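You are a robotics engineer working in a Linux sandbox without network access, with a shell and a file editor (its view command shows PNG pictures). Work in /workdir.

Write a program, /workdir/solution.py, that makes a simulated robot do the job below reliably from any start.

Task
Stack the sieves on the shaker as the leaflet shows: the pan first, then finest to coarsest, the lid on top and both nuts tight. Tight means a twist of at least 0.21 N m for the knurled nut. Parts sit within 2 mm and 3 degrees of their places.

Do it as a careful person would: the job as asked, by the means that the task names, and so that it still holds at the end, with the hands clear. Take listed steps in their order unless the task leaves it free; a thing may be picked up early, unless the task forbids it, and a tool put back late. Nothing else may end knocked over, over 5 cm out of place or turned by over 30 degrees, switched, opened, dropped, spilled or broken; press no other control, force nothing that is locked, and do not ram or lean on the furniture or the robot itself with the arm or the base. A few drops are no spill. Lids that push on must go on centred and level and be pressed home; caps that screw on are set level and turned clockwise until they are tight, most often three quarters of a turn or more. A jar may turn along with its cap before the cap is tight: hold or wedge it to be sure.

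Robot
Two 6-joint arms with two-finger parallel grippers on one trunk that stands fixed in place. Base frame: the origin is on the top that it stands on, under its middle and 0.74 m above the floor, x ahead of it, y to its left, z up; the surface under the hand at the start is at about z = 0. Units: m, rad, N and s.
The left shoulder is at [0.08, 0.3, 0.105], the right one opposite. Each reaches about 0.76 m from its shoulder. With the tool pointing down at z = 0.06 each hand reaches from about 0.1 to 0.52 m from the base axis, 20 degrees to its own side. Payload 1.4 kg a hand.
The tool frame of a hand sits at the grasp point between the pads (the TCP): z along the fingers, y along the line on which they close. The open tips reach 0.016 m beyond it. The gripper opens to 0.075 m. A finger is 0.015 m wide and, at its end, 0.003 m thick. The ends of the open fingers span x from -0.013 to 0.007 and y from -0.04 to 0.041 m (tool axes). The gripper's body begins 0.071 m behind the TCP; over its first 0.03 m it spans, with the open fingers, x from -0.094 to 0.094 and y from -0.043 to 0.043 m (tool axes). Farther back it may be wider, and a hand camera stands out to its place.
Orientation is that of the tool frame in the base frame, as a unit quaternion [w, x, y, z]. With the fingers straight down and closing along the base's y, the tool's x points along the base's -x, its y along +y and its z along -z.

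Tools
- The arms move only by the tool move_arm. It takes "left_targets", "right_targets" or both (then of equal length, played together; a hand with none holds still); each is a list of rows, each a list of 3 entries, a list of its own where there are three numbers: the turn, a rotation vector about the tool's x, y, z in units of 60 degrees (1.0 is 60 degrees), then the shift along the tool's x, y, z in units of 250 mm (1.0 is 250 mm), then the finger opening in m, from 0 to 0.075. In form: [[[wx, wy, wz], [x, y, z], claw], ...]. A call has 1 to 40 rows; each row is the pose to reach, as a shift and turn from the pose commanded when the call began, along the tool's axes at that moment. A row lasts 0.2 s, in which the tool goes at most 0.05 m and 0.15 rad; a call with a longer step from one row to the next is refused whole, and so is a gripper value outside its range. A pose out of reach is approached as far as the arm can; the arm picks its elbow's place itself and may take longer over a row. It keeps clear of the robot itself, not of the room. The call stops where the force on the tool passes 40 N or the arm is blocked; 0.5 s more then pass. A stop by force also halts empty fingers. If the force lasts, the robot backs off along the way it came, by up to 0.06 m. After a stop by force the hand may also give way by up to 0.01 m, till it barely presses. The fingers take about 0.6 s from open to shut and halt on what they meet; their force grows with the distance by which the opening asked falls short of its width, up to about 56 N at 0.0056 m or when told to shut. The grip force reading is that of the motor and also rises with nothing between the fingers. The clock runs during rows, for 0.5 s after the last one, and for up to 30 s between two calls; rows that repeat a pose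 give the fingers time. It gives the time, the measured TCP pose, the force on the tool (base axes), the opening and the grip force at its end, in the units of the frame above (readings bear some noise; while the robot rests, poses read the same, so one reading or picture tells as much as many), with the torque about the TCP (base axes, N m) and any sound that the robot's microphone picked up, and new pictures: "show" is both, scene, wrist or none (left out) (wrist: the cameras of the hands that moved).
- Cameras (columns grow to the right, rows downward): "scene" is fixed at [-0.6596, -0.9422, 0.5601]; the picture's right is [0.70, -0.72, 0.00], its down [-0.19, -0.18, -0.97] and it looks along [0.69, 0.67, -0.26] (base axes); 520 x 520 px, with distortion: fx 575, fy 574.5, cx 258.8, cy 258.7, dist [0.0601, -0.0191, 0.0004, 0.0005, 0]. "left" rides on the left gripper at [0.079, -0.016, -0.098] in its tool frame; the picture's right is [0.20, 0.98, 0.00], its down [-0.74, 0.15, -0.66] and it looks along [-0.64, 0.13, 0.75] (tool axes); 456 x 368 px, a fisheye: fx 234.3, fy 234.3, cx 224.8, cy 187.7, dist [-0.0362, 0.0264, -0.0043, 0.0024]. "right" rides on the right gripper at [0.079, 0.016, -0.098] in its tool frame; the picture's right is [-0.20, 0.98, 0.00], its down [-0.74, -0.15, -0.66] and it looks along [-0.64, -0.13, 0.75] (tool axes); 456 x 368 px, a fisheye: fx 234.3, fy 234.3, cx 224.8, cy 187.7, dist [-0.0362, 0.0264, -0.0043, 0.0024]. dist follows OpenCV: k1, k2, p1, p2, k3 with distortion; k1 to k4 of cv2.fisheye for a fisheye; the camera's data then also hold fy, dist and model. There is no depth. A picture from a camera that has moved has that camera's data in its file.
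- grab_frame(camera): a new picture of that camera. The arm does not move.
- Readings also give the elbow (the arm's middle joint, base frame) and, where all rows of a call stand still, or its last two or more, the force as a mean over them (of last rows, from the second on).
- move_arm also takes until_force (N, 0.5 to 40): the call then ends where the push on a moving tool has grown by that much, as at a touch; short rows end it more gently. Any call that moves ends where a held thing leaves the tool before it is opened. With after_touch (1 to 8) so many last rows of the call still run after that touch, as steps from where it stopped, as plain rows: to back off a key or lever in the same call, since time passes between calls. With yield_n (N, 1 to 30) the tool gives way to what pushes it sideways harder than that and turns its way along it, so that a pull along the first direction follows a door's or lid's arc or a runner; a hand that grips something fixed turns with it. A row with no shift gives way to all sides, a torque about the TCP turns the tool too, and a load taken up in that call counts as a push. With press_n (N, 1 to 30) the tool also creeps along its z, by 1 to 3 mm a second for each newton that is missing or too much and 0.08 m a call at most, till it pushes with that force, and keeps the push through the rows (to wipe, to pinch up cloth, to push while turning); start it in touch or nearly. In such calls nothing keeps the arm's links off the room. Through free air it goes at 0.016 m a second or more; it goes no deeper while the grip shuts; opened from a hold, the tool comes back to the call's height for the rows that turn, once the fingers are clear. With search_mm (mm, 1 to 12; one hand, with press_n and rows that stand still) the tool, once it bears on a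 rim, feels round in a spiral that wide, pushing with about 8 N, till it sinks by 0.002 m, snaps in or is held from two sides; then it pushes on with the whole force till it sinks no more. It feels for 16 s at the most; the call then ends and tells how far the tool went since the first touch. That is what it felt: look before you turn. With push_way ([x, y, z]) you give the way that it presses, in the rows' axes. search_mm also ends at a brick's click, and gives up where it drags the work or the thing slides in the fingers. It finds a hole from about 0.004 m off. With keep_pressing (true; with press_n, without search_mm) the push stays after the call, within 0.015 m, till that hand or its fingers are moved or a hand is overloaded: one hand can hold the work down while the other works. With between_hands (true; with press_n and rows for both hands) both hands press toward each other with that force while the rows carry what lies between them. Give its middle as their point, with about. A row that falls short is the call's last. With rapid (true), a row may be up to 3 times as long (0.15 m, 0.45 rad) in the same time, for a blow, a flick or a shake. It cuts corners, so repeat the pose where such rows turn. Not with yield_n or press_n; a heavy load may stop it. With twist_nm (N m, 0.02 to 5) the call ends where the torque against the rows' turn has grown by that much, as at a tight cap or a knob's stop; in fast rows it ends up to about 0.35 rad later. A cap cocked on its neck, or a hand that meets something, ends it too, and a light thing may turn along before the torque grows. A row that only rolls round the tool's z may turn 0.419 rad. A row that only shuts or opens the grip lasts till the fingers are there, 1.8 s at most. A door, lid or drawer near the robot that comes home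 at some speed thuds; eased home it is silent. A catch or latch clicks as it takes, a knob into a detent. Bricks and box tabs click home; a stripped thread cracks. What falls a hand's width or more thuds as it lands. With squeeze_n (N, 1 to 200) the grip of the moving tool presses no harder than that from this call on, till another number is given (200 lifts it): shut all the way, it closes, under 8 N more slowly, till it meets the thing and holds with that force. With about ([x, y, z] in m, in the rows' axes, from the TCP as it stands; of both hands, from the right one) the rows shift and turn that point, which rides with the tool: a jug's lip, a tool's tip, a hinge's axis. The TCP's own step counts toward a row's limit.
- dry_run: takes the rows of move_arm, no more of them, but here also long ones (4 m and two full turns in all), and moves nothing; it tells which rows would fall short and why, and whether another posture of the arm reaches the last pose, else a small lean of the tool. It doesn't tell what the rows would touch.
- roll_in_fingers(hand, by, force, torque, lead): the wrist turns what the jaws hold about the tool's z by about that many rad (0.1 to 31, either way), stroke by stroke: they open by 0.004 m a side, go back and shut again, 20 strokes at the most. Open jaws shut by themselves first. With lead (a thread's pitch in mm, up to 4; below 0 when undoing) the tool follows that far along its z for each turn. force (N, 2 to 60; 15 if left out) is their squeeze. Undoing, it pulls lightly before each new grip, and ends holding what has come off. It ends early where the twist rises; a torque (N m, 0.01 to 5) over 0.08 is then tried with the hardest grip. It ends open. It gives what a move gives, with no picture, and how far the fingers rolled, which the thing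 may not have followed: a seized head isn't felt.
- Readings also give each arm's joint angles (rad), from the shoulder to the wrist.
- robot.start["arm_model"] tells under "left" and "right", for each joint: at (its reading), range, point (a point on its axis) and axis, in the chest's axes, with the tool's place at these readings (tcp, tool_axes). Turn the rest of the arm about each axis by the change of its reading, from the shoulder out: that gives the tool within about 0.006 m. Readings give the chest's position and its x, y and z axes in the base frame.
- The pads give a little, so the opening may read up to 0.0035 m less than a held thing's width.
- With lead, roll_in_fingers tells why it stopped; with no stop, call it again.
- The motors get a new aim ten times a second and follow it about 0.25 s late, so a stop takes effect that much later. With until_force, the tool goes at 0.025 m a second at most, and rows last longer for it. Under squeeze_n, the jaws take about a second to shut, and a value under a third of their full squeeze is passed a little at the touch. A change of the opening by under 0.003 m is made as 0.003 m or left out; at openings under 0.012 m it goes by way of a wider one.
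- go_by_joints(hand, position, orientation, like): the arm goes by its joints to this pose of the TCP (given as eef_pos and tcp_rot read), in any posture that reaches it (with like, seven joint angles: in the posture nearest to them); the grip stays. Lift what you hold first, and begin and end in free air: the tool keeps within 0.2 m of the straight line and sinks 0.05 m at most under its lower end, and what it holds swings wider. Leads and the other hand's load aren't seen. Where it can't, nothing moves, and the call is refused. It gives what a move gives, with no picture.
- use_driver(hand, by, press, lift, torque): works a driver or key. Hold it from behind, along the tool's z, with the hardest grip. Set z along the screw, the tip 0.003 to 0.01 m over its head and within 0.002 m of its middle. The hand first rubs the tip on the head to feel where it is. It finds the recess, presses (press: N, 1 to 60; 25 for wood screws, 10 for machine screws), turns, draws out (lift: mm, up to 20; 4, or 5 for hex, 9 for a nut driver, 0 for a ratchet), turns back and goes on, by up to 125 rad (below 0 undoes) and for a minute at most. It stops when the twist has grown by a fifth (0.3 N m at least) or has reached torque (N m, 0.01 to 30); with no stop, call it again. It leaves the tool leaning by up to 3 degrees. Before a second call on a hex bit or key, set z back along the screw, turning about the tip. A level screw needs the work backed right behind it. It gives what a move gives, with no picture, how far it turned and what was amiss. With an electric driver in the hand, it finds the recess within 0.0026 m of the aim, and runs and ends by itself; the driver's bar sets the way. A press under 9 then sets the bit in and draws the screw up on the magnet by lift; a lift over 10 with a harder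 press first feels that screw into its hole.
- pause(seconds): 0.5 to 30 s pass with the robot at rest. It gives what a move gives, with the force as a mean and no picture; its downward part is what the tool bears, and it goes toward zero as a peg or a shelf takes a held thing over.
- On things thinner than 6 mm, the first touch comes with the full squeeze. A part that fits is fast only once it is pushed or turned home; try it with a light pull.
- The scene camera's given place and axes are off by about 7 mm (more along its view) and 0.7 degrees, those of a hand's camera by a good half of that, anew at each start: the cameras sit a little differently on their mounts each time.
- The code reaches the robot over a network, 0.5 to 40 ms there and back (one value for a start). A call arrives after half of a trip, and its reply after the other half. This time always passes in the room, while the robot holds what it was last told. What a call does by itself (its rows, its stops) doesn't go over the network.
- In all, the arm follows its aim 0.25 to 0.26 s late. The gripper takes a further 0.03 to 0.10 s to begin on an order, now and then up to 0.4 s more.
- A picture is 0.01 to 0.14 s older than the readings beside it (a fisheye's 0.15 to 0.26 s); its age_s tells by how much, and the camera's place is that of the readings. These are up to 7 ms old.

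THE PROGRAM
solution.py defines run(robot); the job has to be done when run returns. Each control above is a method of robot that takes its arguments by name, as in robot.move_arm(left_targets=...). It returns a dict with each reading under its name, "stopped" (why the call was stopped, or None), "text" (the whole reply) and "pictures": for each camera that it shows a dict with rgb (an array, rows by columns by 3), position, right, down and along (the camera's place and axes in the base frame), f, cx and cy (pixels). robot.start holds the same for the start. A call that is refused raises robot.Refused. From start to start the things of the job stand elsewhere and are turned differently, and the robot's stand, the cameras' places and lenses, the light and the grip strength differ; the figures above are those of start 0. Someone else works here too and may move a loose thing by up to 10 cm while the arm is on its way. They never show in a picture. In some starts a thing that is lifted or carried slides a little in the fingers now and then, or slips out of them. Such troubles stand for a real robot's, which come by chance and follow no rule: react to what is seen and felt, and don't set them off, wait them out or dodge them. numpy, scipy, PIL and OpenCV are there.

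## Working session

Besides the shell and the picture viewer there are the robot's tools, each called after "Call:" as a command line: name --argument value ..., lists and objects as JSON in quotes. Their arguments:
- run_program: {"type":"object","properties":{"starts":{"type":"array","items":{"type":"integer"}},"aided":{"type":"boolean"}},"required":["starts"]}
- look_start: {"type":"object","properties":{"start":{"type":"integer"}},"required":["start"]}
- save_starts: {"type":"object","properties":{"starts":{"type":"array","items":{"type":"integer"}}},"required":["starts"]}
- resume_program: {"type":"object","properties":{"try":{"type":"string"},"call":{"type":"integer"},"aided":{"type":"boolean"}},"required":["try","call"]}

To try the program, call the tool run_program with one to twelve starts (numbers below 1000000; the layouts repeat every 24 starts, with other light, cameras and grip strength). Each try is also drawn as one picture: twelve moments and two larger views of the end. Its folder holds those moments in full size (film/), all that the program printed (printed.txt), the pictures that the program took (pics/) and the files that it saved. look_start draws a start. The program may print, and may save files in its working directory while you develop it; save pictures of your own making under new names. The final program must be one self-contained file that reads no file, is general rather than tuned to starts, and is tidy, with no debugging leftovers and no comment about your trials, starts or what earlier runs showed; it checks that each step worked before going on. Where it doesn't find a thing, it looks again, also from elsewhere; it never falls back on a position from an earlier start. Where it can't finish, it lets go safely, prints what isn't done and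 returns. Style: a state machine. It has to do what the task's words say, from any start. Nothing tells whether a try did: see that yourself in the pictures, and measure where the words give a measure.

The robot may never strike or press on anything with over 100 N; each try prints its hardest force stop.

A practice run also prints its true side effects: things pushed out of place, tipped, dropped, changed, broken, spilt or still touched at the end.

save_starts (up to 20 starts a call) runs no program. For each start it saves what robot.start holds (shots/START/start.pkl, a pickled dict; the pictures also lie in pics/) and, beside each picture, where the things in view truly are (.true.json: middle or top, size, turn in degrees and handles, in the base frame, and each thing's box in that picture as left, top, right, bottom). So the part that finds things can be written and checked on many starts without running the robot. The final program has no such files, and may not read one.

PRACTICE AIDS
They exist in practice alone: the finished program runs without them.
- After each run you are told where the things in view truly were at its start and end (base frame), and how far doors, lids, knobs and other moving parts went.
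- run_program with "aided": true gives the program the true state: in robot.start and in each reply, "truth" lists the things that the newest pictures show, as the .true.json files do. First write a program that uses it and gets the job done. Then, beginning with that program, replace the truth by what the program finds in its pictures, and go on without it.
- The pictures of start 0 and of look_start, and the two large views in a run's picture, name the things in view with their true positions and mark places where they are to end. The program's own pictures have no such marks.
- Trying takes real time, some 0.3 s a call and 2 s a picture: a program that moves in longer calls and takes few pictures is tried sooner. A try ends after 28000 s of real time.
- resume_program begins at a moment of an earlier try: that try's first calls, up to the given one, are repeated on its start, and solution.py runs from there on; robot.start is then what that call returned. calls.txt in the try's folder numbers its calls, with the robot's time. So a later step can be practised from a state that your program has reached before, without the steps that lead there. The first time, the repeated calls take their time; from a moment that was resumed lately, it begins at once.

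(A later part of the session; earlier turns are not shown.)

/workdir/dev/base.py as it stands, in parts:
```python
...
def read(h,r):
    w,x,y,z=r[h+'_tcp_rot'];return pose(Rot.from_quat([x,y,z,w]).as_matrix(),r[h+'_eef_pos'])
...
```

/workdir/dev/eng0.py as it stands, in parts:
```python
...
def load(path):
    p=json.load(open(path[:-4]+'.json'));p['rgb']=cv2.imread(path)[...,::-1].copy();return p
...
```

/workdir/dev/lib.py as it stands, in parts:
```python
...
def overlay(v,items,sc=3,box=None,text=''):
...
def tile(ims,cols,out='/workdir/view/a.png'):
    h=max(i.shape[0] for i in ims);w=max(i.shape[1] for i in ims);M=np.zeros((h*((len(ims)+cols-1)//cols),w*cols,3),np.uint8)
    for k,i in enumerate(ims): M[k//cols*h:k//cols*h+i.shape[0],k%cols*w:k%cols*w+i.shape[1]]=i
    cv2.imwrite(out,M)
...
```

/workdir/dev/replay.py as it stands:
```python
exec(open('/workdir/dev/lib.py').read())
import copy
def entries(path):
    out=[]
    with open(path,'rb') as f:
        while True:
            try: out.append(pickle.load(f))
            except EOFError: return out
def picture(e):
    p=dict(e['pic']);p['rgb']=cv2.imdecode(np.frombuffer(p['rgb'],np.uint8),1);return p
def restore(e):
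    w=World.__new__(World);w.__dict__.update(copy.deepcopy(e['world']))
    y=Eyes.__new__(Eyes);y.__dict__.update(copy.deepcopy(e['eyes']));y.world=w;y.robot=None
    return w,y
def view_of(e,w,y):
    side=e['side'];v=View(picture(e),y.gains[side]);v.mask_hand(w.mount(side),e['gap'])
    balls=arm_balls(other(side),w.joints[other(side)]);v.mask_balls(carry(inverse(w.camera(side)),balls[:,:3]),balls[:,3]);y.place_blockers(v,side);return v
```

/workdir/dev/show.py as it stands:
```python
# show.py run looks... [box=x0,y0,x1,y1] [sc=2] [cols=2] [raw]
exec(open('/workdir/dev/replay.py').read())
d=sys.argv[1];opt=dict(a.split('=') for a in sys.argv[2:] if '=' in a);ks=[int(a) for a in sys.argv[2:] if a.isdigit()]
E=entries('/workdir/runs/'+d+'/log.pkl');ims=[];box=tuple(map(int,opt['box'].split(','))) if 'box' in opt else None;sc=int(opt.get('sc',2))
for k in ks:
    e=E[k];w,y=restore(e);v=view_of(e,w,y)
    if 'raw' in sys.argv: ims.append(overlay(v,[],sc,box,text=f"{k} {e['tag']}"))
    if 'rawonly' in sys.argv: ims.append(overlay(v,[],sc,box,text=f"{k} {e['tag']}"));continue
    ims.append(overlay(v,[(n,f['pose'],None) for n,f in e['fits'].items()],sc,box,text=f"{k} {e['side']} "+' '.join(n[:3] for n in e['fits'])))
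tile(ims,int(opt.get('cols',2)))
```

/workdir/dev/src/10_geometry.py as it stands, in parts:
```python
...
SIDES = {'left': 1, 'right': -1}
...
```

View /workdir/view/b.png

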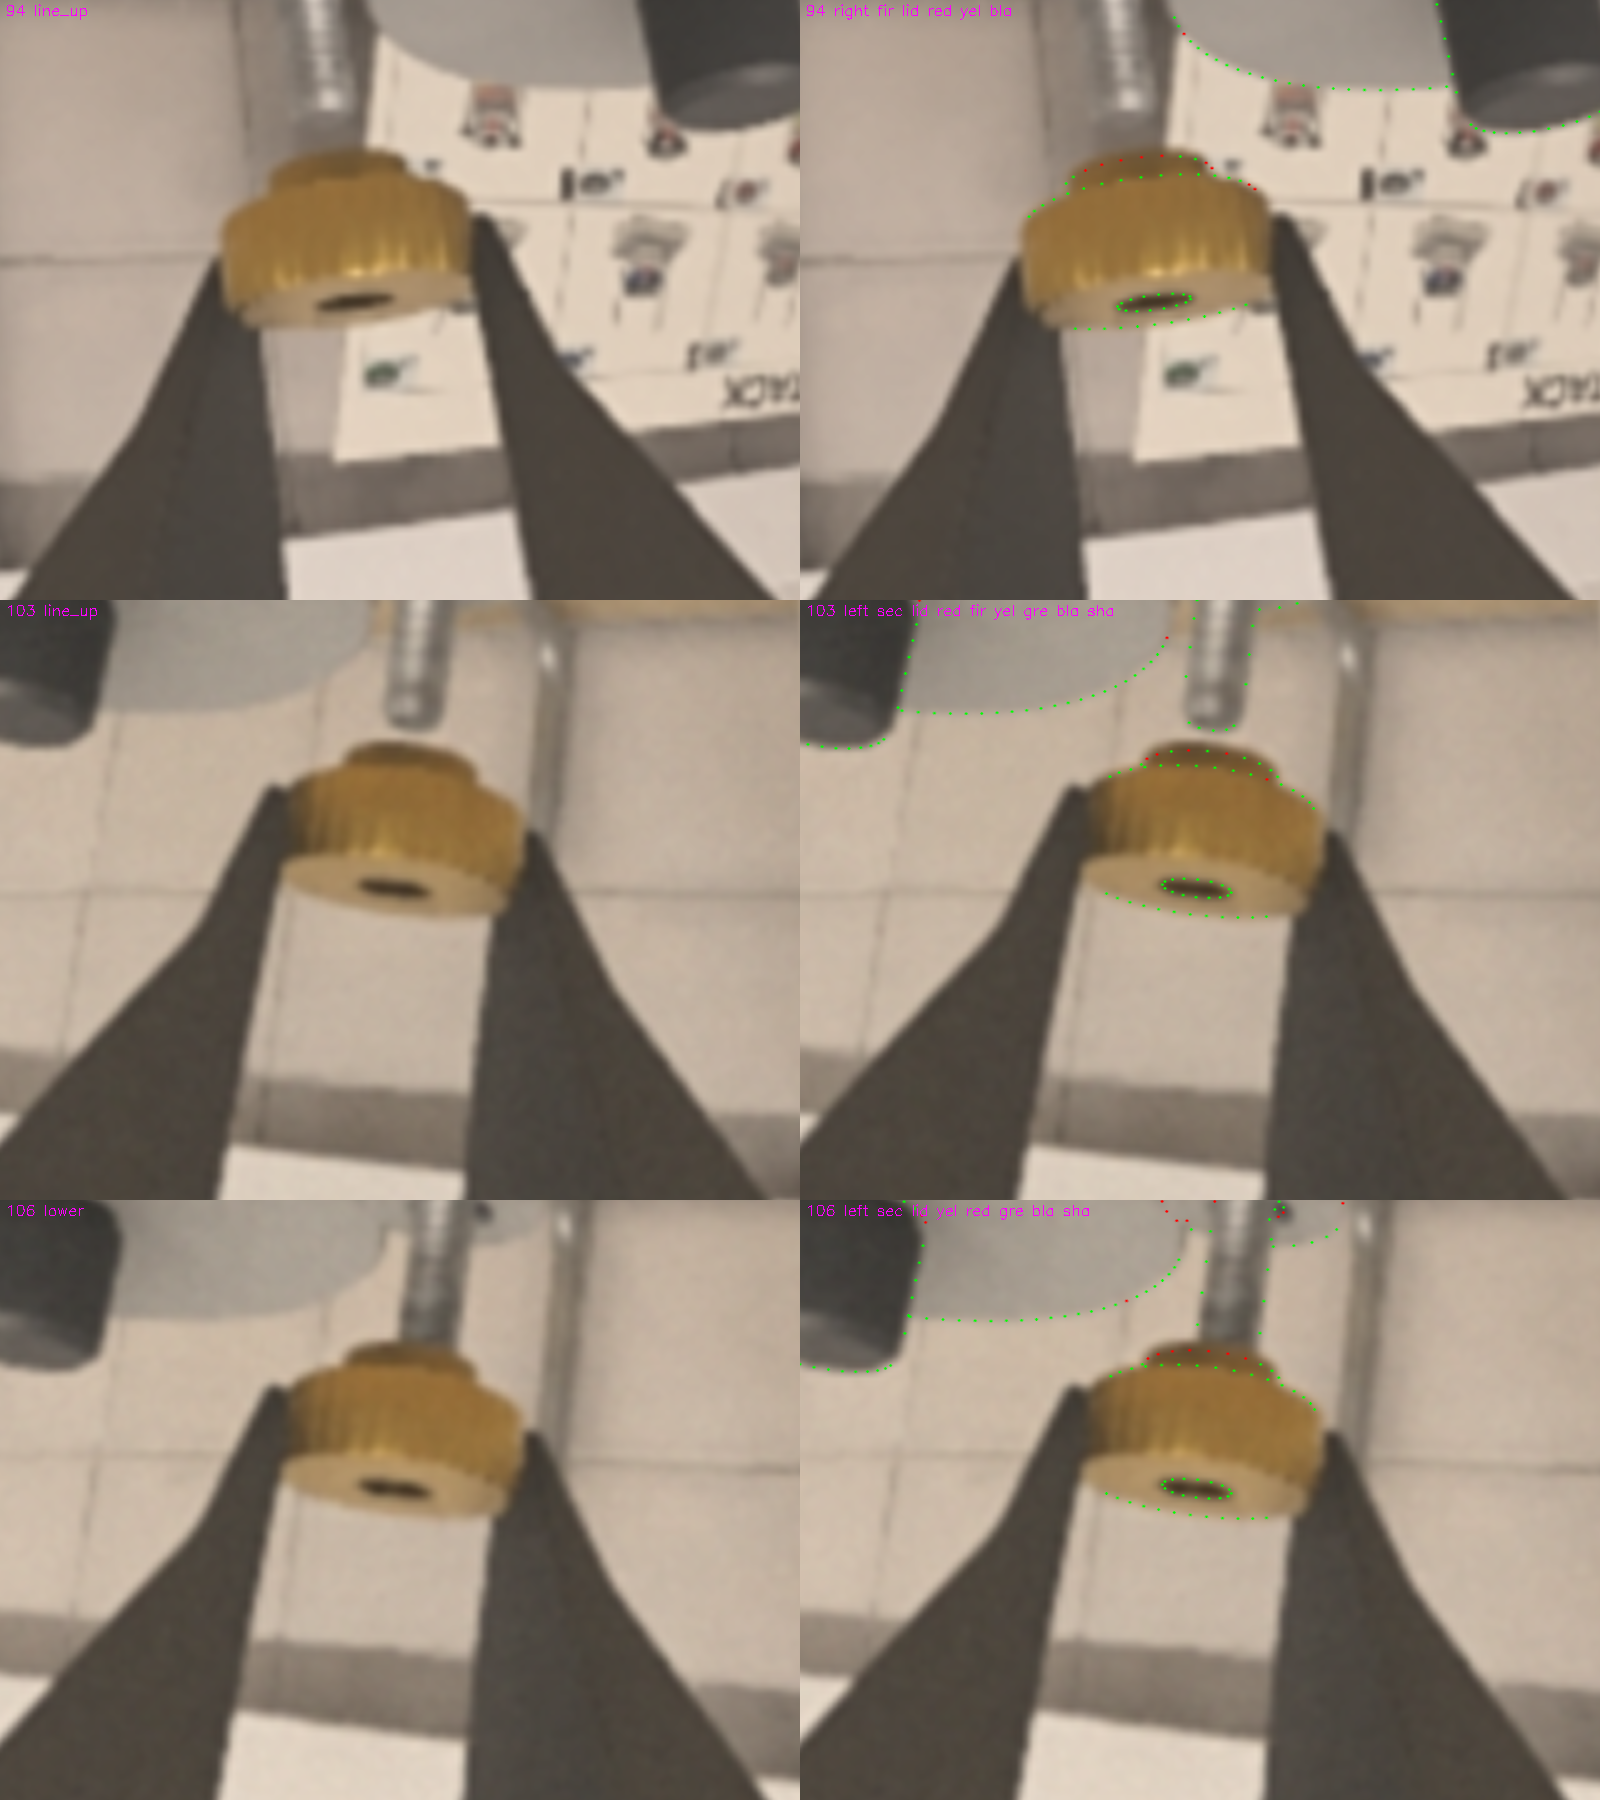

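View /workdir/view/a.png

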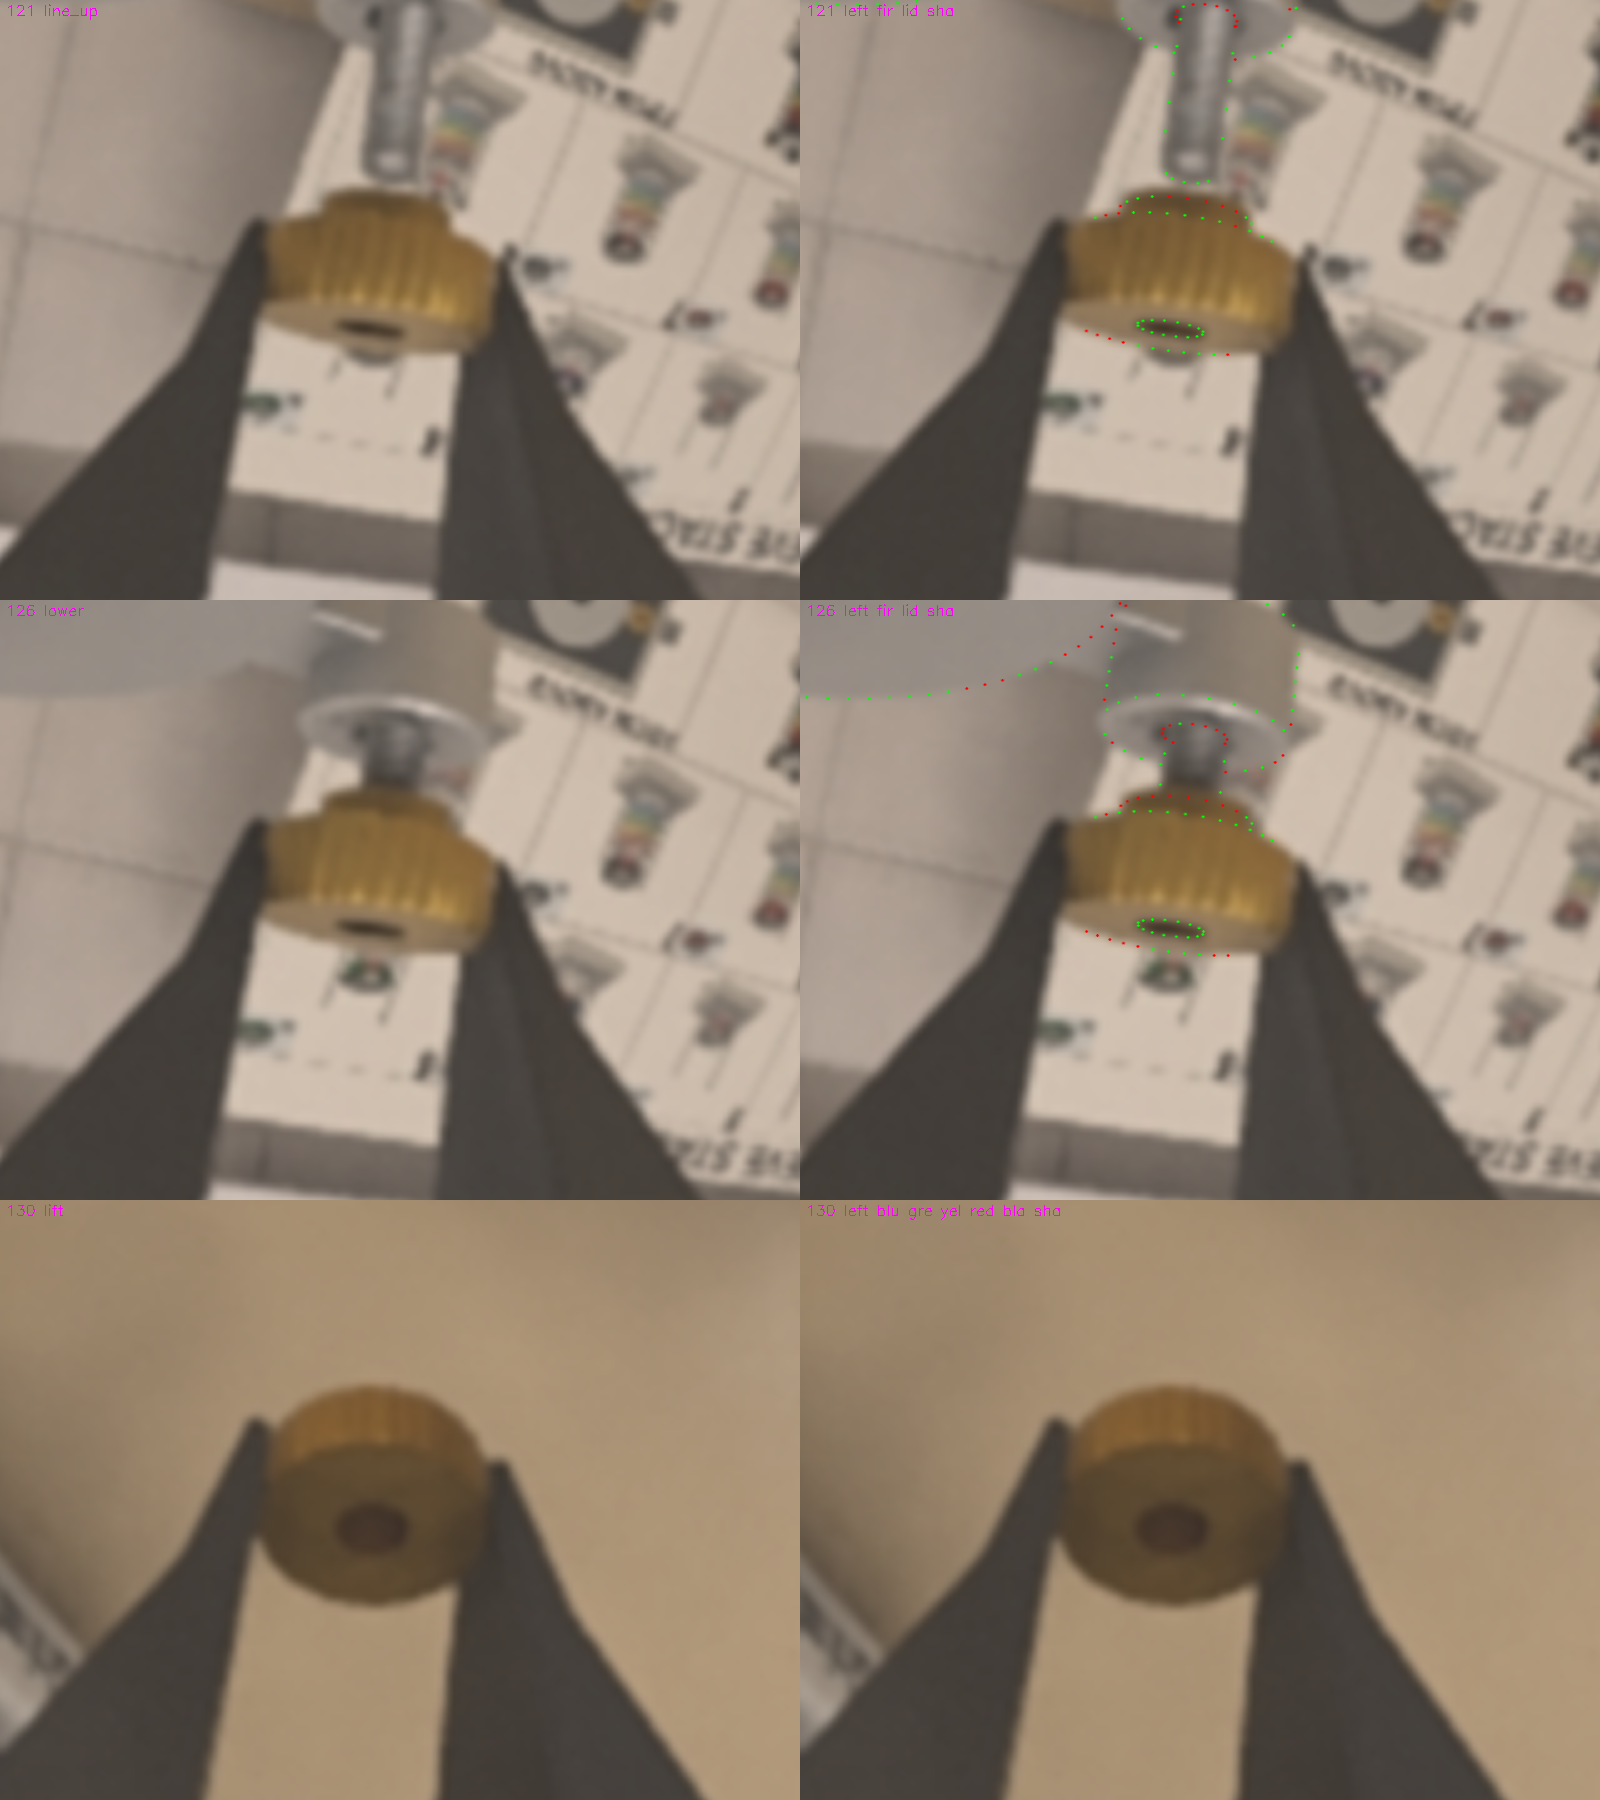

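```bash
cd /workdir && head -8 runs/019_start0/calls.txt | cut -c1-200; grep -n " 7[34][0-9]\.[0-9]" runs/019_start0/calls.txt | cut -c1-160 | head -30; grep -n -i "refus" runs/019_start15/calls.txt | head -3; tail -4 runs/019_start15/calls.txt | cut -c1-200; ls -la runs/019_start0 runs/018_start0 | head -30
```

```text
1 9.8 s go_by_joints
2 15.8 s go_by_joints
3 18.5 s move_arm
4 19.2 s move_arm
5 19.3 s grab_frame
6 24.5 s move_arm
7 25.2 s move_arm
8 25.2 s grab_frame
273:273 732.1 s move_arm
274:274 733.0 s move_arm
275:275 735.9 s move_arm
276:276 737.7 s move_arm
277:277 737.7 s grab_frame
278:278 742.6 s move_arm
279:279 742.6 s grab_frame
280:280 748.1 s move_arm
281:281 748.1 s grab_frame
403 932.6 s grab_frame
404 939.7 s move_arm
405 939.8 s grab_frame
406 940.7 s move_arm
runs/018_start0:
total 5192
drwxr-xr-x  4 agent agent    4096 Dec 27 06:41 .
drwxr-xr-x 35 agent agent    4096 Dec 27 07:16 ..
-rw-r--r--  1 agent agent     555 Jan  1  1970 calls.txt
drwxr-xr-x  2 agent agent    4096 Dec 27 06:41 film
-rw-r--r--  1 agent agent  821307 Jan  1  1970 film.png
-rw-r--r--  1 agent agent 4406444 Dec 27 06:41 log.pkl
drwxr-xr-x  2 agent agent    4096 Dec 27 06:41 pics
-rw-r--r--  1 agent agent      93 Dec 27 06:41 printed.txt
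-rw-r--r--  1 agent agent   59071 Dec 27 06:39 solution.py

runs/019_start0:
total 113420
drwxr-xr-x  4 agent agent      4096 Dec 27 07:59 .
drwxr-xr-x 35 agent agent      4096 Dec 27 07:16 ..
-rw-r--r--  1 agent agent     15868 Jan  1  1970 calls.txt
drwxr-xr-x  2 agent agent      4096 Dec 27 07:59 film
-rw-r--r--  1 agent agent    804874 Jan  1  1970 film.png
-rw-r--r--  1 agent agent 113587807 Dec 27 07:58 log.pkl
-rw-r--r--  1 agent agent     52950 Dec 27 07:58 notes.txt
drwxr-xr-x  2 agent agent     20480 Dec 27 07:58 pics
-rw-r--r--  1 agent agent      1923 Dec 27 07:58 printed.txt
-rw-r--r--  1 agent agent   1532762 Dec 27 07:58 replies.pkl
-rw-r--r--  1 agent agent     89585 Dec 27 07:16 solution.py
```

```bash
cd /workdir && for s in 0 1 15 16; do stat -c '%y %n' runs/019_start$s/notes.txt; tail -1 runs/019_start$s/calls.txt; done; cat dev/x17.py | head -30; df -h /workdir | tail -1; du -sh runs
```

```text
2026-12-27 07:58:09.009060311 +0000 runs/019_start0/notes.txt
715 1629.6 s grab_frame
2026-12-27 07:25:14.329597122 +0000 runs/019_start1/notes.txt
186 351.7 s grab_frame
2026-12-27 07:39:45.409720903 +0000 runs/019_start15/notes.txt
406 940.7 s move_arm
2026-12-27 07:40:37.051308336 +0000 runs/019_start16/notes.txt
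459 911.6 s grab_frame
np.set_printoptions(precision=4,suppress=True,linewidth=200)
import pickle
def run(robot):
    w=World({s:read_joints(robot.start,s) for s in SIDES});A={s:Arm(robot,w,s) for s in SIDES};log=[]
    w.mean[w.slot['left','zero']]=np.radians([0,-.48,.75,-3,-.68,2.45]);w.mean[w.slot['right','zero']]=np.radians([.6,-.3,.5,-2,.4,1.2])
    w.mean[w.slot['left','base']]=[-.011,.0038,0];w.mean[w.slot['right','base']]=[-.005,0,0]
    key={n:n for n in RINGS};key['pan']='sieve pan';key['lid']='clamp lid'
    def tr(r,n): return ([t for t in r['truth'] if t['name']==key[n]]+[None])[0]
    def refresh():
        r=robot.grab_frame(camera='scene')
        for n in key:
            t=tr(r,n)
            if t: w.put(n,upright([*t['centre'][:2],t['foot_top_z'][0],0,0,np.radians(t['yaw'])]),[0]*6)
    refresh()
    w.put('shaker',shift([.3677,.0099,0]),[0]*6);S=np.array([.3677,.0099,0])
    def snap(a,n,tag):
        r=robot.grab_frame(camera=a.side);t=tr(r,n);log.append((tag,n,a.side,a.joints.copy(),a.gap,r['pictures'][a.side],r['truth']));return t
    def go(a,pose,load=None,op=None):
        st=Space(w,a.side,w.standing()).route(stance_of(a.tool),stance_of(pose),a.opening,load);a.travel(st);return len(st)
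    def park(a):
        az=.8*SIDES[a.side];go(a,stance_pose([*(arm_base(a.side)[:2]+.2*np.array([np.cos(az),np.sin(az)])),.16,az,.1]))
    for a in A.values(): a.anchor()
    for a in A.values(): park(a)
    a=A['right'];n='lid';side='right';tilt=.75
    G=lambda c,ps:shift(c)@turn(Z,ps)@rise(.028)@stance_pose([0,0,0,0,tilt])@shift([0,0,-.008])
    while True:
        P=w.pose(n);ps0=np.radians(45)+yaw_of(P)-np.radians(100);g=G(P[:3,3],ps0)
        a.opening=.045;go(a,rise(.09)@g);snap(a,n,'hover');a.move(rise(.02)@g);snap(a,n,'near');a.ease(blend(a.tool,g,4),4);a.grip(0.);snap(a,n,'shut');w.attach(n,side,[0]*6)
        try: a.move(rise(.08)@g);break
        except Setback as e:
/dev/vda        252G  2.3G   79G   3% /
743M	runs
```

```bash
cd /workdir && export OMP_NUM_THREADS=1 OPENBLAS_NUM_THREADS=1 && sed -n 1,34p runs/019_start1/notes.txt | cut -c1-170 && python dev/show.py 019_start1 9 11 raw sc=2
```

```text
   0.0 > wake
   0.0 look0 l sha:0.84/1 rin:0.75/2 yel:0.82/0  
   5.2 look1 r lid:0.64/1  
   8.4 > draw_back
  11.7 look2 l sha:0.85/1 yel:0.83/1 bla:0.89/1 red:0.88/0  
  16.5 look3 r sha:0.79/1 fir:0.60/0 pan:0.90/2  
  16.5 > survey
  21.1 look4 r   
  24.9 look5 l sha:0.86/7 lid:0.68/0 pan:0.76/2 fir:0.76/0 bla:0.88/0 sec:0.78/0 gre:0.90/1  
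  30.4 look6 l bla:0.83/5 yel:0.81/1  
  34.5 look7 l red:0.81/3 bla:0.85/2 yel:0.82/2  
  38.2 look8 l red:0.81/3 bla:0.84/3 yel:0.81/0  
  44.5 look9 r pan:0.86/5 gre:0.72/1 lid:0.56/6 sha:0.74/0 sec:0.58/0 fir:0.58/0  
  48.7 look10 r lid:0.57/4 sha:0.77/2 pan:0.61/1 fir:0.66/0  
  52.4 look11 r lid:0.68/0  
  55.2 look12 r   
  57.4 look13 r   
  63.0 look14 l gre:0.79/6 sha:0.87/1 bla:0.91/0 sec:0.75/0 pan:0.71/1 fir:0.69/0 blu:0.92/0  
  63.0 > choose
  63.0 > approach pan right tilt 0.62 h 1.13->1.13 ease 1.00 0 None
  68.9 look15 l red:0.82/3 bla:0.85/1 yel:0.82/0 blu:0.67/0   | true [ 0.277 -0.16   0.017] yaw 97.0 tilt 0
  74.1 look16 r pan:0.67/6 lid:0.64/2 gre:0.62/2 blu:0.68/0 sec:0.61/2 fir:0.71/0 sha:0.69/3   | true [ 0.277 -0.16   0.017] yaw 97.0 tilt 0
  74.1 > take
  80.9 look17 r pan:0.64/1 lid:0.64/1 gre:0.63/0 blu:0.60/0 sha:0.57/1 LOST {'second nut'}  | true [ 0.277 -0.16   0.017] yaw 97.0 tilt 0
  86.7 > lift
  89.0 look18 r gre:0.62/1 blu:0.68/0 lid:0.62/0 sha:0.65/0   | true [ 0.271 -0.163  0.077] yaw 98.0 tilt 2
  89.0 look19 r gre:0.63/1 blu:0.68/0 lid:0.62/1   | true [ 0.271 -0.163  0.077] yaw 98.0 tilt 2
  89.0 EXC Setback('the pan is not in the fingers as it should be')
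  89.0 > recover
  90.5 look20 r gre:0.65/1 blu:0.67/0 lid:0.63/0   | true [ 0.27  -0.164  0.077] yaw 98.0 tilt 3
  90.5 look21 r gre:0.60/3 blu:0.64/2 lid:0.55/2   | true [ 0.27  -0.164  0.077] yaw 98.0 tilt 3
  93.8 look22 r lid:0.64/0 gre:0.64/1 blu:0.70/0 fir:0.78/0 sha:0.74/2 sec:0.65/0 pan:0.66/1   | true [ 0.28  -0.149  0.017] yaw 97.0 tilt 0
  93.8 > choose
  93.8 > approach pan right tilt 0.62 h 1.13->1.13 ease 1.00 0 None
```

View /workdir/view/a.png

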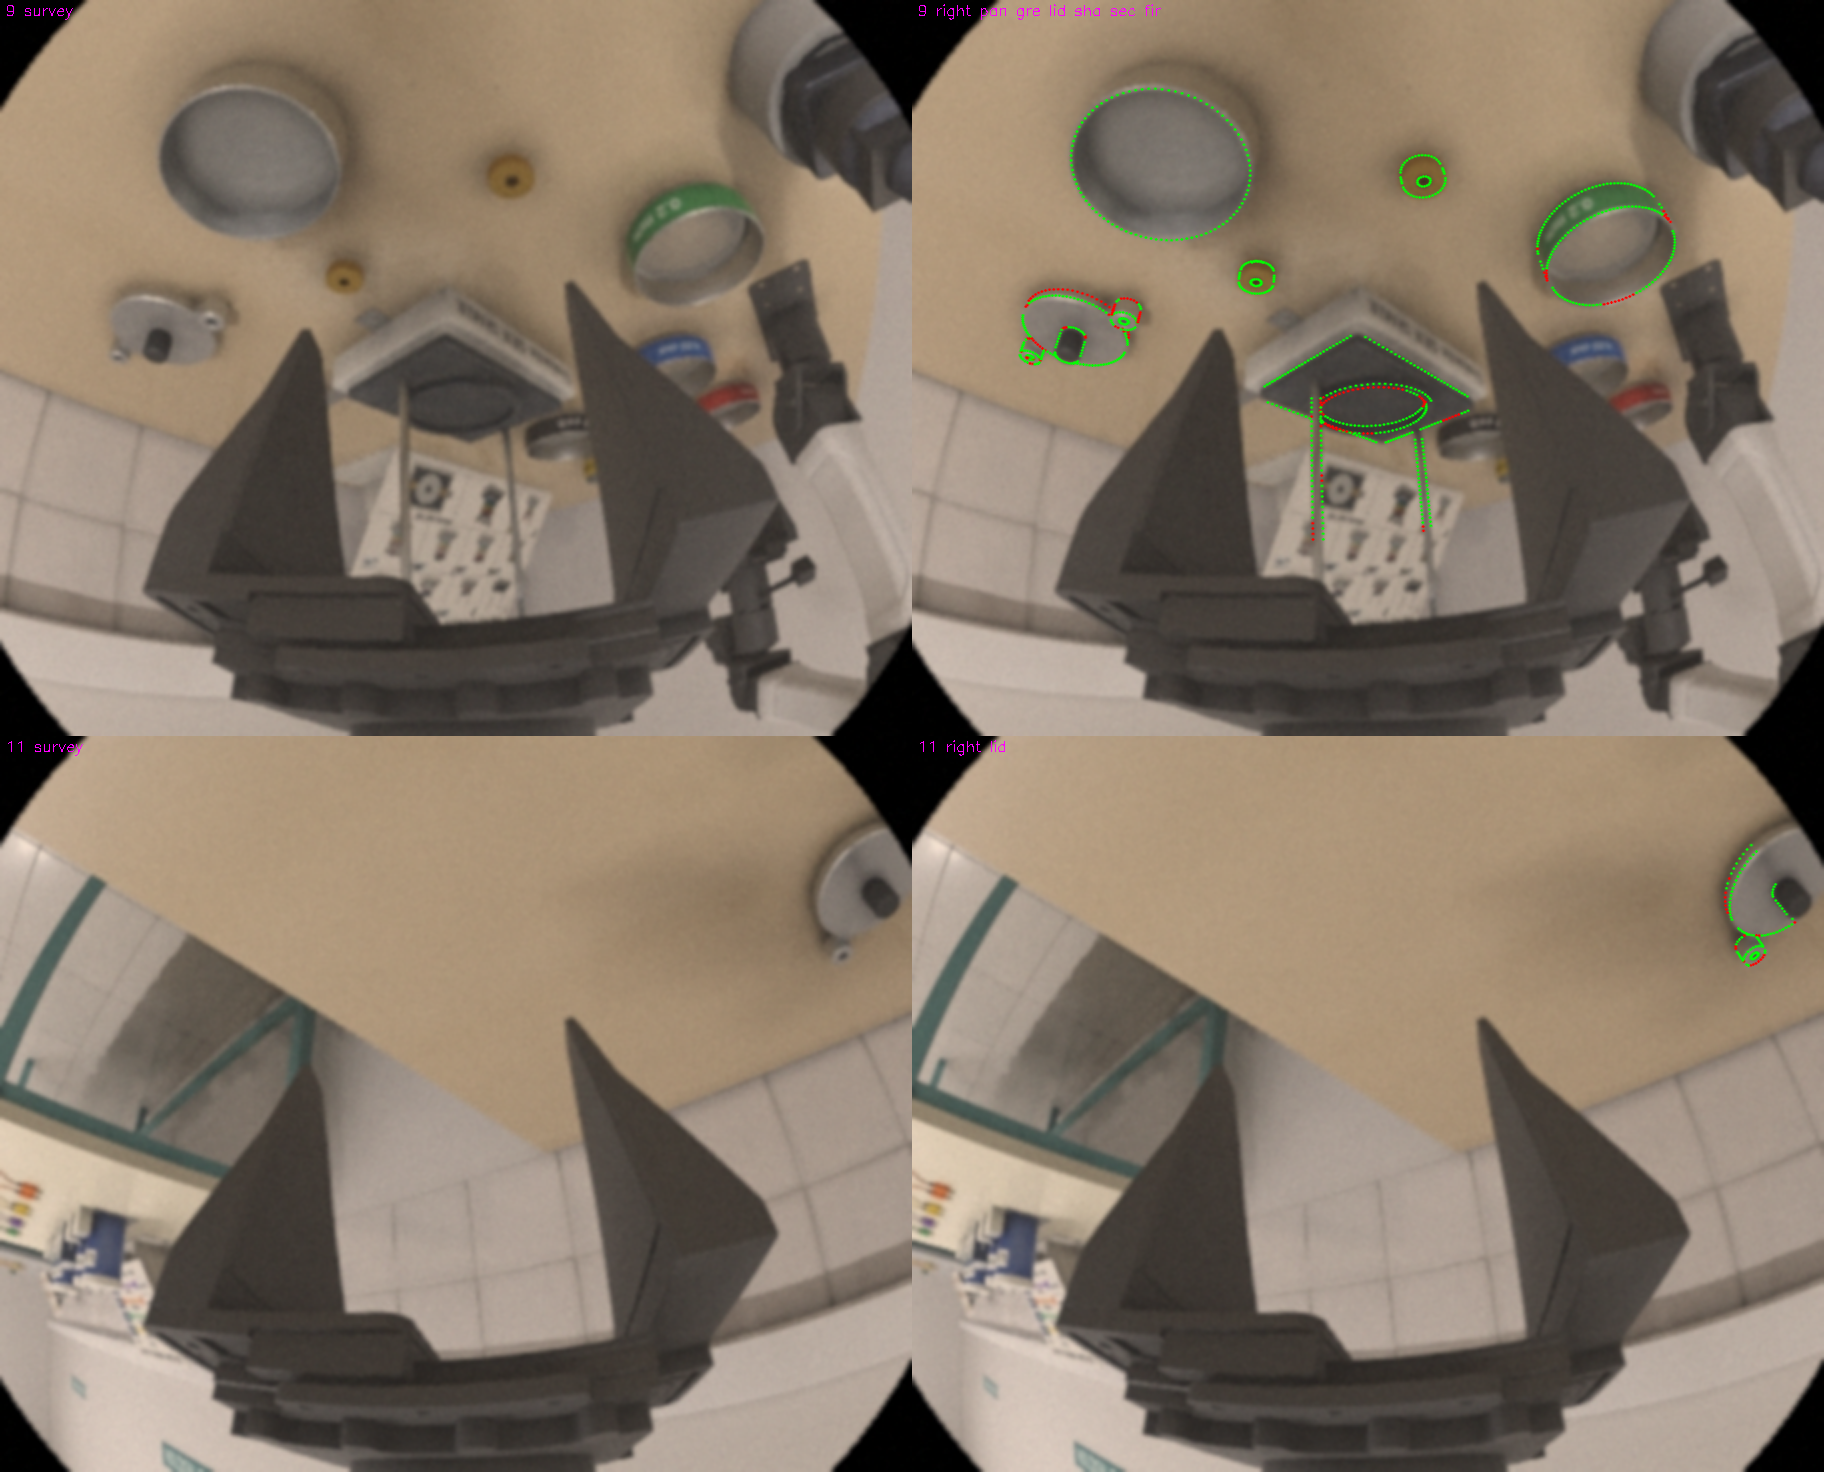

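```bash
cd /workdir && export OMP_NUM_THREADS=1 OPENBLAS_NUM_THREADS=1 && ls shots/0 shots/0/pics && cat > dev/t35.py <<'EOF'
exec(open('/workdir/dev/replay.py').read())
def sharp(p):
    g=p['rgb'].astype(np.float32).mean(2);rows,cols=np.mgrid[:g.shape[0],:g.shape[1]]
    ok=np.hypot(cols-p['cx'],rows-p['cy'])<.95*p['f']
    def grad(s):
        b=cv2.GaussianBlur(g,(0,0),s);return np.hypot(cv2.Sobel(b,-1,1,0,ksize=1),cv2.Sobel(b,-1,0,1,ksize=1))/2,b
    fine,_=grad(.6);coarse,b=grad(2.5);fine=cv2.dilate(fine,np.ones((3,3)));top=ok&(coarse>np.percentile(coarse[ok],98.5))
    r=np.median(fine[top]/coarse[top]);s2=(2.5**2+.33-r*r*(.36+.33))/(r*r-1)
    hp=g-cv2.GaussianBlur(g,(0,0),1.5);flat=ok&(coarse<np.percentile(coarse[ok],30))
    return np.sqrt(max(s2,0)),hp[flat].std(),np.percentile(g[ok],3),np.median(g[:150][ok[:150]])
for s in range(24):
    st=pickle.load(open(f'shots/{s}/start.pkl','rb'))
    print(s,*[np.round(sharp(st['pictures'][c]),2) for c in SIDES])
for s in (0,1,15,16):
    E=entries(f'runs/019_start{s}/log.pkl')
    for c in SIDES:
        a=np.array([sharp(picture(e)) for e in E[:80] if e['side']==c]);print(s,c,a.mean(0).round(2),a.std(0).round(2))
EOF
python dev/t35.py
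```

```text
shots/0:
pics
start.pkl

shots/0/pics:
000_left.json
000_left.png
000_left.true.json
000_right.json
000_right.png
000_right.true.json
000_scene.json
000_scene.png
000_scene.true.json
0 [  0.38   1.56  62.   136.  ] [  0.21   1.25  65.33 147.67]
1 [  0.59   1.37  59.   121.  ] [  0.81   1.33  67.67 170.33]
2 [  0.     2.17  53.33 126.67] [  0.59   0.72  56.67 140.  ]
3 [  0.37   2.04  63.   130.33] [  0.59   2.09  65.   160.67]
4 [  0.     1.39  61.   106.33] [  0.39   1.28  73.67 179.33]
5 [  0.48   0.81  56.33 132.33] [  0.6    1.07  69.33 164.67]
6 [  0.46   0.87  67.33 161.33] [  0.32   0.66  58.33 164.33]
7 [  0.54   1.95  70.33 157.33] [  0.23   0.8   60.   155.67]
8 [  0.15   1.62  56.   119.67] [  0.3    1.26  62.67 155.33]
9 [  0.     1.87  65.33 158.67] [  0.     0.89  63.   158.67]
10 [  0.48   1.71  66.67 174.  ] [  0.59   0.86  62.   172.  ]
11 [  0.25   1.48  66.33 166.  ] [  0.08   1.21  69.67 176.  ]
12 [  0.45   1.55  70.   163.  ] [  0.79   0.68  47.67 124.  ]
13 [  0.1    2.74  59.67 134.  ] [  0.     1.89  69.33 170.33]
14 [  0.66   1.73  53.33 132.33] [  0.77   0.71  66.   167.67]
15 [  0.47   1.36  67.   100.67] [  0.43   1.13  64.   151.67]
16 [  0.7    0.94  63.33 156.33] [  0.29   0.96  64.   160.33]
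17 [  0.47   1.58  63.33 113.  ] [  0.71   0.78  61.33 158.67]
18 [  0.36   1.69  62.   154.  ] [  0.49   1.02  54.67 134.33]
19 [  0.37   1.6   69.   155.67] [  0.65   0.89  53.67 138.67]
20 [  0.15   2.56  63.   132.  ] [  0.79   0.75  61.33 147.  ]
21 [  0.56   2.16  58.67 156.  ] [  0.53   0.74  55.   139.67]
22 [  0.6    1.19  67.67 153.67] [  0.5    1.42  61.32 156.  ]
23 [  0.83   1.35  54.33 144.67] [  0.16   0.79  70.   172.67]
0 left [  0.44   1.58  52.12 137.67] [0.03 0.17 3.62 8.54]
0 right [  0.22   1.19  50.11 121.38] [ 0.08  0.23  4.98 14.9 ]
1 left [  0.53   1.04  53.03 123.13] [0.04 0.26 3.32 5.49]
1 right [  0.82   1.44  55.   139.47] [ 0.01  0.09  4.3  15.49]
15 left [  0.53   0.87  58.97 128.03] [ 0.03  0.1   3.76 19.91]
15 right [  0.41   1.27  58.89 143.67] [0.02 0.14 3.77 8.85]
16 left [  0.71   0.91  62.78 154.33] [0.01 0.03 2.08 3.07]
16 right [  0.23   1.37  50.82 123.11] [ 0.02  0.08  3.   10.64]
```

```bash
cd /workdir && export OMP_NUM_THREADS=1 OPENBLAS_NUM_THREADS=1 && grep -n "pan" runs/019_start0/notes.txt | sed -n 8,22p | cut -c1-190; grep -n "pan" runs/019_start15/notes.txt | sed -n 4,16p | cut -c1-190; cat > dev/show2.py <<'EOF'
# show2.py run:look ... [box=] [sc=] [cols=] [fit]
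exec(open('/workdir/dev/replay.py').read())
opt=dict(a.split('=') for a in sys.argv[1:] if '=' in a);ims=[];box=tuple(map(int,opt['box'].split(','))) if 'box' in opt else None;sc=int(opt.get('sc',2));C={}
for a in sys.argv[1:]:
    if ':' not in a: continue
    d,k=a.split(':')
    if d not in C: C={d:entries('/workdir/runs/'+d+'/log.pkl')}
    e=C[d][int(k)];w,y=restore(e);v=view_of(e,w,y)
    ims.append(overlay(v,[(n,f['pose'],None) for n,f in e['fits'].items()] if 'fit' in sys.argv else [],sc,box,text=f"{a} {e['tag']} {e['side']}"))
tile(ims,int(opt.get('cols',2)))
EOF
```

```text
18:  63.5 look9 r lid:0.74/1 sha:0.81/1 gre:0.75/1 pan:0.66/2   | true [ 0.43  -0.482  0.017] yaw 178.0 tilt 0
20:  63.5 > approach pan right tilt 0.62 h 0.52->1.13 ease 1.00 0 None
21:  67.1 look10 r pan:0.76/3 lid:0.77/2 gre:0.75/1 sha:0.82/0   | true [ 0.43  -0.482  0.017] yaw 178.0 tilt 0
23:  73.8 look11 r pan:0.78/3 lid:0.78/1 gre:0.76/0 sha:0.68/0   | true [ 0.43  -0.482  0.017] yaw 178.0 tilt 0
25:  81.8 look12 r pan:0.75/0 lid:0.75/0 gre:0.76/1 sha:0.82/0   | true [ 0.424 -0.479  0.078] yaw 178.0 tilt 2
27:  87.3 look13 r pan:0.67/1 blu:0.73/10 red:0.85/2 yel:0.88/1 sha:0.84/2   | true [0.294 0.002 0.082] yaw -147.0 tilt 3
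29:  92.5 look14 r pan:0.80/5 blu:0.77/5 red:0.84/1 yel:0.82/0 sha:0.81/5 bla:0.87/1   | off -6.4,0.7 aside 6.5 up 22.0 lean 4.3 | true [0.363 0.01  0.086] yaw -147.0 tilt 5
30: 103.8 look15 r pan:0.77/0 blu:0.79/4 red:0.84/0 yel:0.81/0 sha:0.79/4 bla:0.90/0   | off 0.7,-2.3 aside 2.3 up 12.6 lean 0.4 | true [0.37  0.008 0.077] yaw -147.0 tilt 0
31: 113.2 look16 r pan:0.79/0 blu:0.78/3 red:0.84/0 yel:0.81/0 sha:0.80/6 bla:0.91/0   | off -0.6,1.8 aside 2.0 up 14.2 lean 0.0 | true [0.369 0.012 0.078] yaw -147.0 tilt 0
32: 118.2 look17 r pan:0.79/0 blu:0.78/1 red:0.85/0 yel:0.81/0 sha:0.81/4 bla:0.91/0   | off 0.2,-0.8 aside 0.8 up 14.8 lean 0.1 | true [0.369 0.009 0.079] yaw -147.0 tilt 0
34: 124.9 look18 r pan:0.80/0 blu:0.77/0 red:0.85/0 yel:0.80/0 sha:0.82/3 bla:0.83/0   | off -0.0,0.4 aside 0.4 up 0.7 lean 0.8 | true [0.369 0.01  0.065] yaw -147.0 tilt 1
36: 133.0 look19 r pan:0.83/1 blu:0.84/5 red:0.85/0 yel:0.80/0 bla:0.85/0 sha:0.86/1   | off 0.9,0.2 aside 0.9 up -0.4 lean 0.3 | true [0.369 0.01  0.064] yaw -147.0 tilt 0
45: 155.3 look23 r blu:0.77/0 red:0.83/3 yel:0.84/2 sha:0.80/3 pan:0.86/1   | true [0.294 0.01  0.117] yaw -105.0 tilt 1
47: 160.2 look24 r blu:0.78/0 pan:0.89/2 red:0.86/2 yel:0.81/0 sha:0.87/0 bla:0.88/0   | off -4.1,-5.3 aside 6.7 up 27.3 lean 1.0 | true [0.364 0.005 0.117] yaw -106.0 tilt 1
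48: 171.3 look25 r blu:0.79/0 pan:0.88/1 red:0.87/1 yel:0.82/0 sha:0.87/1 bla:0.90/0   | off -0.9,-1.4 aside 1.7 up 13.2 lean 0.5 | true [0.368 0.009 0.103] yaw -105.0 tilt 1
13:  44.9 look7 l pan:0.77/4 gre:0.77/2 sha:0.72/2 lid:0.71/4 fir:0.68/1 LOST {'black sieve'}  | true [ 0.237 -0.051  0.017] yaw 95.0 tilt 0
15:  53.2 look8 l pan:0.79/1 gre:0.75/1 sha:0.71/2 lid:0.64/2 fir:0.56/0   | true [ 0.237 -0.051  0.017] yaw 95.0 tilt 0
17:  61.3 look9 l pan:0.76/0 gre:0.77/1 sha:0.73/1 lid:0.76/0 fir:0.67/0   | true [ 0.235 -0.046  0.079] yaw 94.0 tilt 2
19:  65.6 look10 l pan:0.74/2 blu:0.80/2 red:0.82/1 sec:0.90/1 sha:0.76/4   | true [0.29  0.308 0.089] yaw 168.0 tilt 3
21:  70.6 look11 l pan:0.74/0 blu:0.86/1 red:0.81/0 sec:0.87/0 sha:0.77/1   | off -5.7,-0.2 aside 5.7 up 27.6 lean 0.8 | true [0.362 0.31  0.091] yaw 168.0 tilt 1
22:  81.5 look12 l pan:0.73/0 blu:0.85/0 red:0.84/0 sec:0.90/0 sha:0.77/1   | off -0.5,-1.1 aside 1.2 up 14.5 lean 0.4 | true [0.368 0.309 0.078] yaw 168.0 tilt 1
23:  86.3 look13 l pan:0.73/0 blu:0.86/1 red:0.86/0 sec:0.90/0 sha:0.77/1   | off -0.8,-0.6 aside 1.0 up 14.3 lean 0.1 | true [0.367 0.31  0.078] yaw 168.0 tilt 0
25:  92.7 look14 l pan:0.75/0 blu:0.85/1 red:0.86/0 sec:0.89/1 sha:0.75/2   | off 0.5,-0.3 aside 0.6 up 5.0 lean 1.6 | true [0.368 0.31  0.069] yaw 168.0 tilt 1
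27:  94.7 look15 l pan:0.72/1 blu:0.86/0 red:0.85/0 sec:0.88/0 sha:0.77/0   | true [0.367 0.311 0.09 ] yaw 168.0 tilt 0
30:  96.5 look16 l pan:0.72/0 blu:0.85/1 red:0.84/0 sec:0.88/1 sha:0.77/5   | off -3.2,-0.3 aside 3.2 up 27.9 lean 0.3 | true [0.365 0.31  0.092] yaw 169.0 tilt 1
31: 102.9 look17 l pan:0.71/0 blu:0.85/0 red:0.84/1 sec:0.88/0 sha:0.77/1   | off -0.8,-1.1 aside 1.4 up 15.2 lean 0.1 | true [0.367 0.309 0.079] yaw 168.0 tilt 0
32: 107.7 look18 l pan:0.71/0 blu:0.85/0 red:0.83/0 sec:0.89/0 sha:0.78/2   | off 1.0,0.1 aside 1.0 up 16.2 lean 0.1 | true [0.369 0.31  0.081] yaw 168.0 tilt 0
34: 114.3 look19 l pan:0.76/0 blu:0.86/0 red:0.85/0 sha:0.76/5 sec:0.91/1   | off 11.3,3.7 aside 11.9 up 7.0 lean 3.5 | true [0.378 0.314 0.072] yaw 169.0 tilt 4
```

```bash
cd /workdir && export OMP_NUM_THREADS=1 OPENBLAS_NUM_THREADS=1 && sed -n 34,85p runs/019_start15/notes.txt | grep -E "off|EXC" | sed -e 's/ [a-z]\{3\}:[0-9.]*\/[0-9]*//g' | cut -c1-150; python dev/show2.py 019_start0:12 019_start0:17 019_start1:18 019_start15:9 019_start15:13 019_start15:14 sc=2 box=0,20,456,280 cols=2
```

```text
 114.3 look19 l   | off 11.3,3.7 aside 11.9 up 7.0 lean 3.5 | true [0.378 0.314 0.072] yaw 169.0 tilt 4
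 118.5 look21 l   | off -0.9,-0.0 aside 0.9 up 28.5 lean 0.4 | true [0.367 0.31  0.093] yaw 168.0 tilt 1
 124.9 look22 l   | off -0.7,-1.8 aside 1.9 up 14.9 lean 0.0 | true [0.368 0.308 0.079] yaw 168.0 tilt 0
 129.7 look23 l   | off 0.1,0.2 aside 0.3 up 14.8 lean 0.1 | true [0.368 0.31  0.079] yaw 168.0 tilt 0
 136.2 look24 l   | off 10.1,3.5 aside 10.7 up 7.0 lean 3.3 | true [0.377 0.313 0.072] yaw 169.0 tilt 3
 140.6 look26 l   | off -0.8,-0.1 aside 0.9 up 29.8 lean 0.3 | true [0.367 0.31  0.095] yaw 168.0 tilt 1
 147.0 look27 l   | off -0.8,-1.8 aside 1.9 up 15.5 lean 0.1 | true [0.367 0.308 0.08 ] yaw 168.0 tilt 0
 152.0 look28 l   | off -0.7,-0.1 aside 0.7 up 14.4 lean 0.3 | true [0.368 0.31  0.079] yaw 168.0 tilt 1
 158.6 look29 l   | off 8.6,3.8 aside 9.4 up 6.7 lean 2.9 | true [0.376 0.314 0.071] yaw 169.0 tilt 3
 163.0 look31 l   | off -0.0,0.7 aside 0.7 up 29.8 lean 0.3 | true [0.368 0.311 0.094] yaw 168.0 tilt 1
 169.4 look32 l   | off -0.2,-1.3 aside 1.3 up 15.6 lean 0.2 | true [0.368 0.309 0.08 ] yaw 168.0 tilt 0
 174.5 look33 l   | off -0.5,0.3 aside 0.6 up 14.5 lean 0.1 | true [0.368 0.31  0.079] yaw 168.0 tilt 1
 181.0 look34 l   | off 11.8,2.5 aside 12.0 up 6.9 lean 3.3 | true [0.379 0.312 0.072] yaw 169.0 tilt 3
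 181.0 EXC Setback('the pan does not go into its seat')
 186.6 look37 l   | off -0.6,-0.1 aside 0.6 up 29.1 lean 0.2 | true [0.367 0.31  0.094] yaw 168.0 tilt 0
 197.6 look38 l   | off -0.0,-1.4 aside 1.4 up 14.9 lean 0.1 | true [0.368 0.309 0.079] yaw 168.0 tilt 1
 202.5 look39 l   | off -0.8,-0.0 aside 0.9 up 15.5 lean 0.2 | true [0.367 0.31  0.08 ] yaw 168.0 tilt 1
 209.0 look40 l   | off 4.6,1.6 aside 4.8 up 6.5 lean 2.2 | true [0.372 0.312 0.071] yaw 168.0 tilt 2
 209.0 EXC Setback('the pan does not go into its seat')
 214.1 look43 l   | off -0.4,2.0 aside 2.0 up 28.7 lean 0.3 | true [0.367 0.312 0.093] yaw 169.0 tilt 1
 220.6 look44 l   | off -0.5,-2.3 aside 2.3 up 15.4 lean 0.1 | true [0.368 0.308 0.08 ] yaw 168.0 tilt 0
 225.7 look45 l   | off -0.8,0.3 aside 0.9 up 14.2 lean 0.4 | true [0.368 0.31  0.078] yaw 168.0 tilt 1
 232.2 look46 l   | off 0.5,0.1 aside 0.5 up -0.3 lean 0.7 | true [0.369 0.31  0.064] yaw 168.0 tilt 0
```

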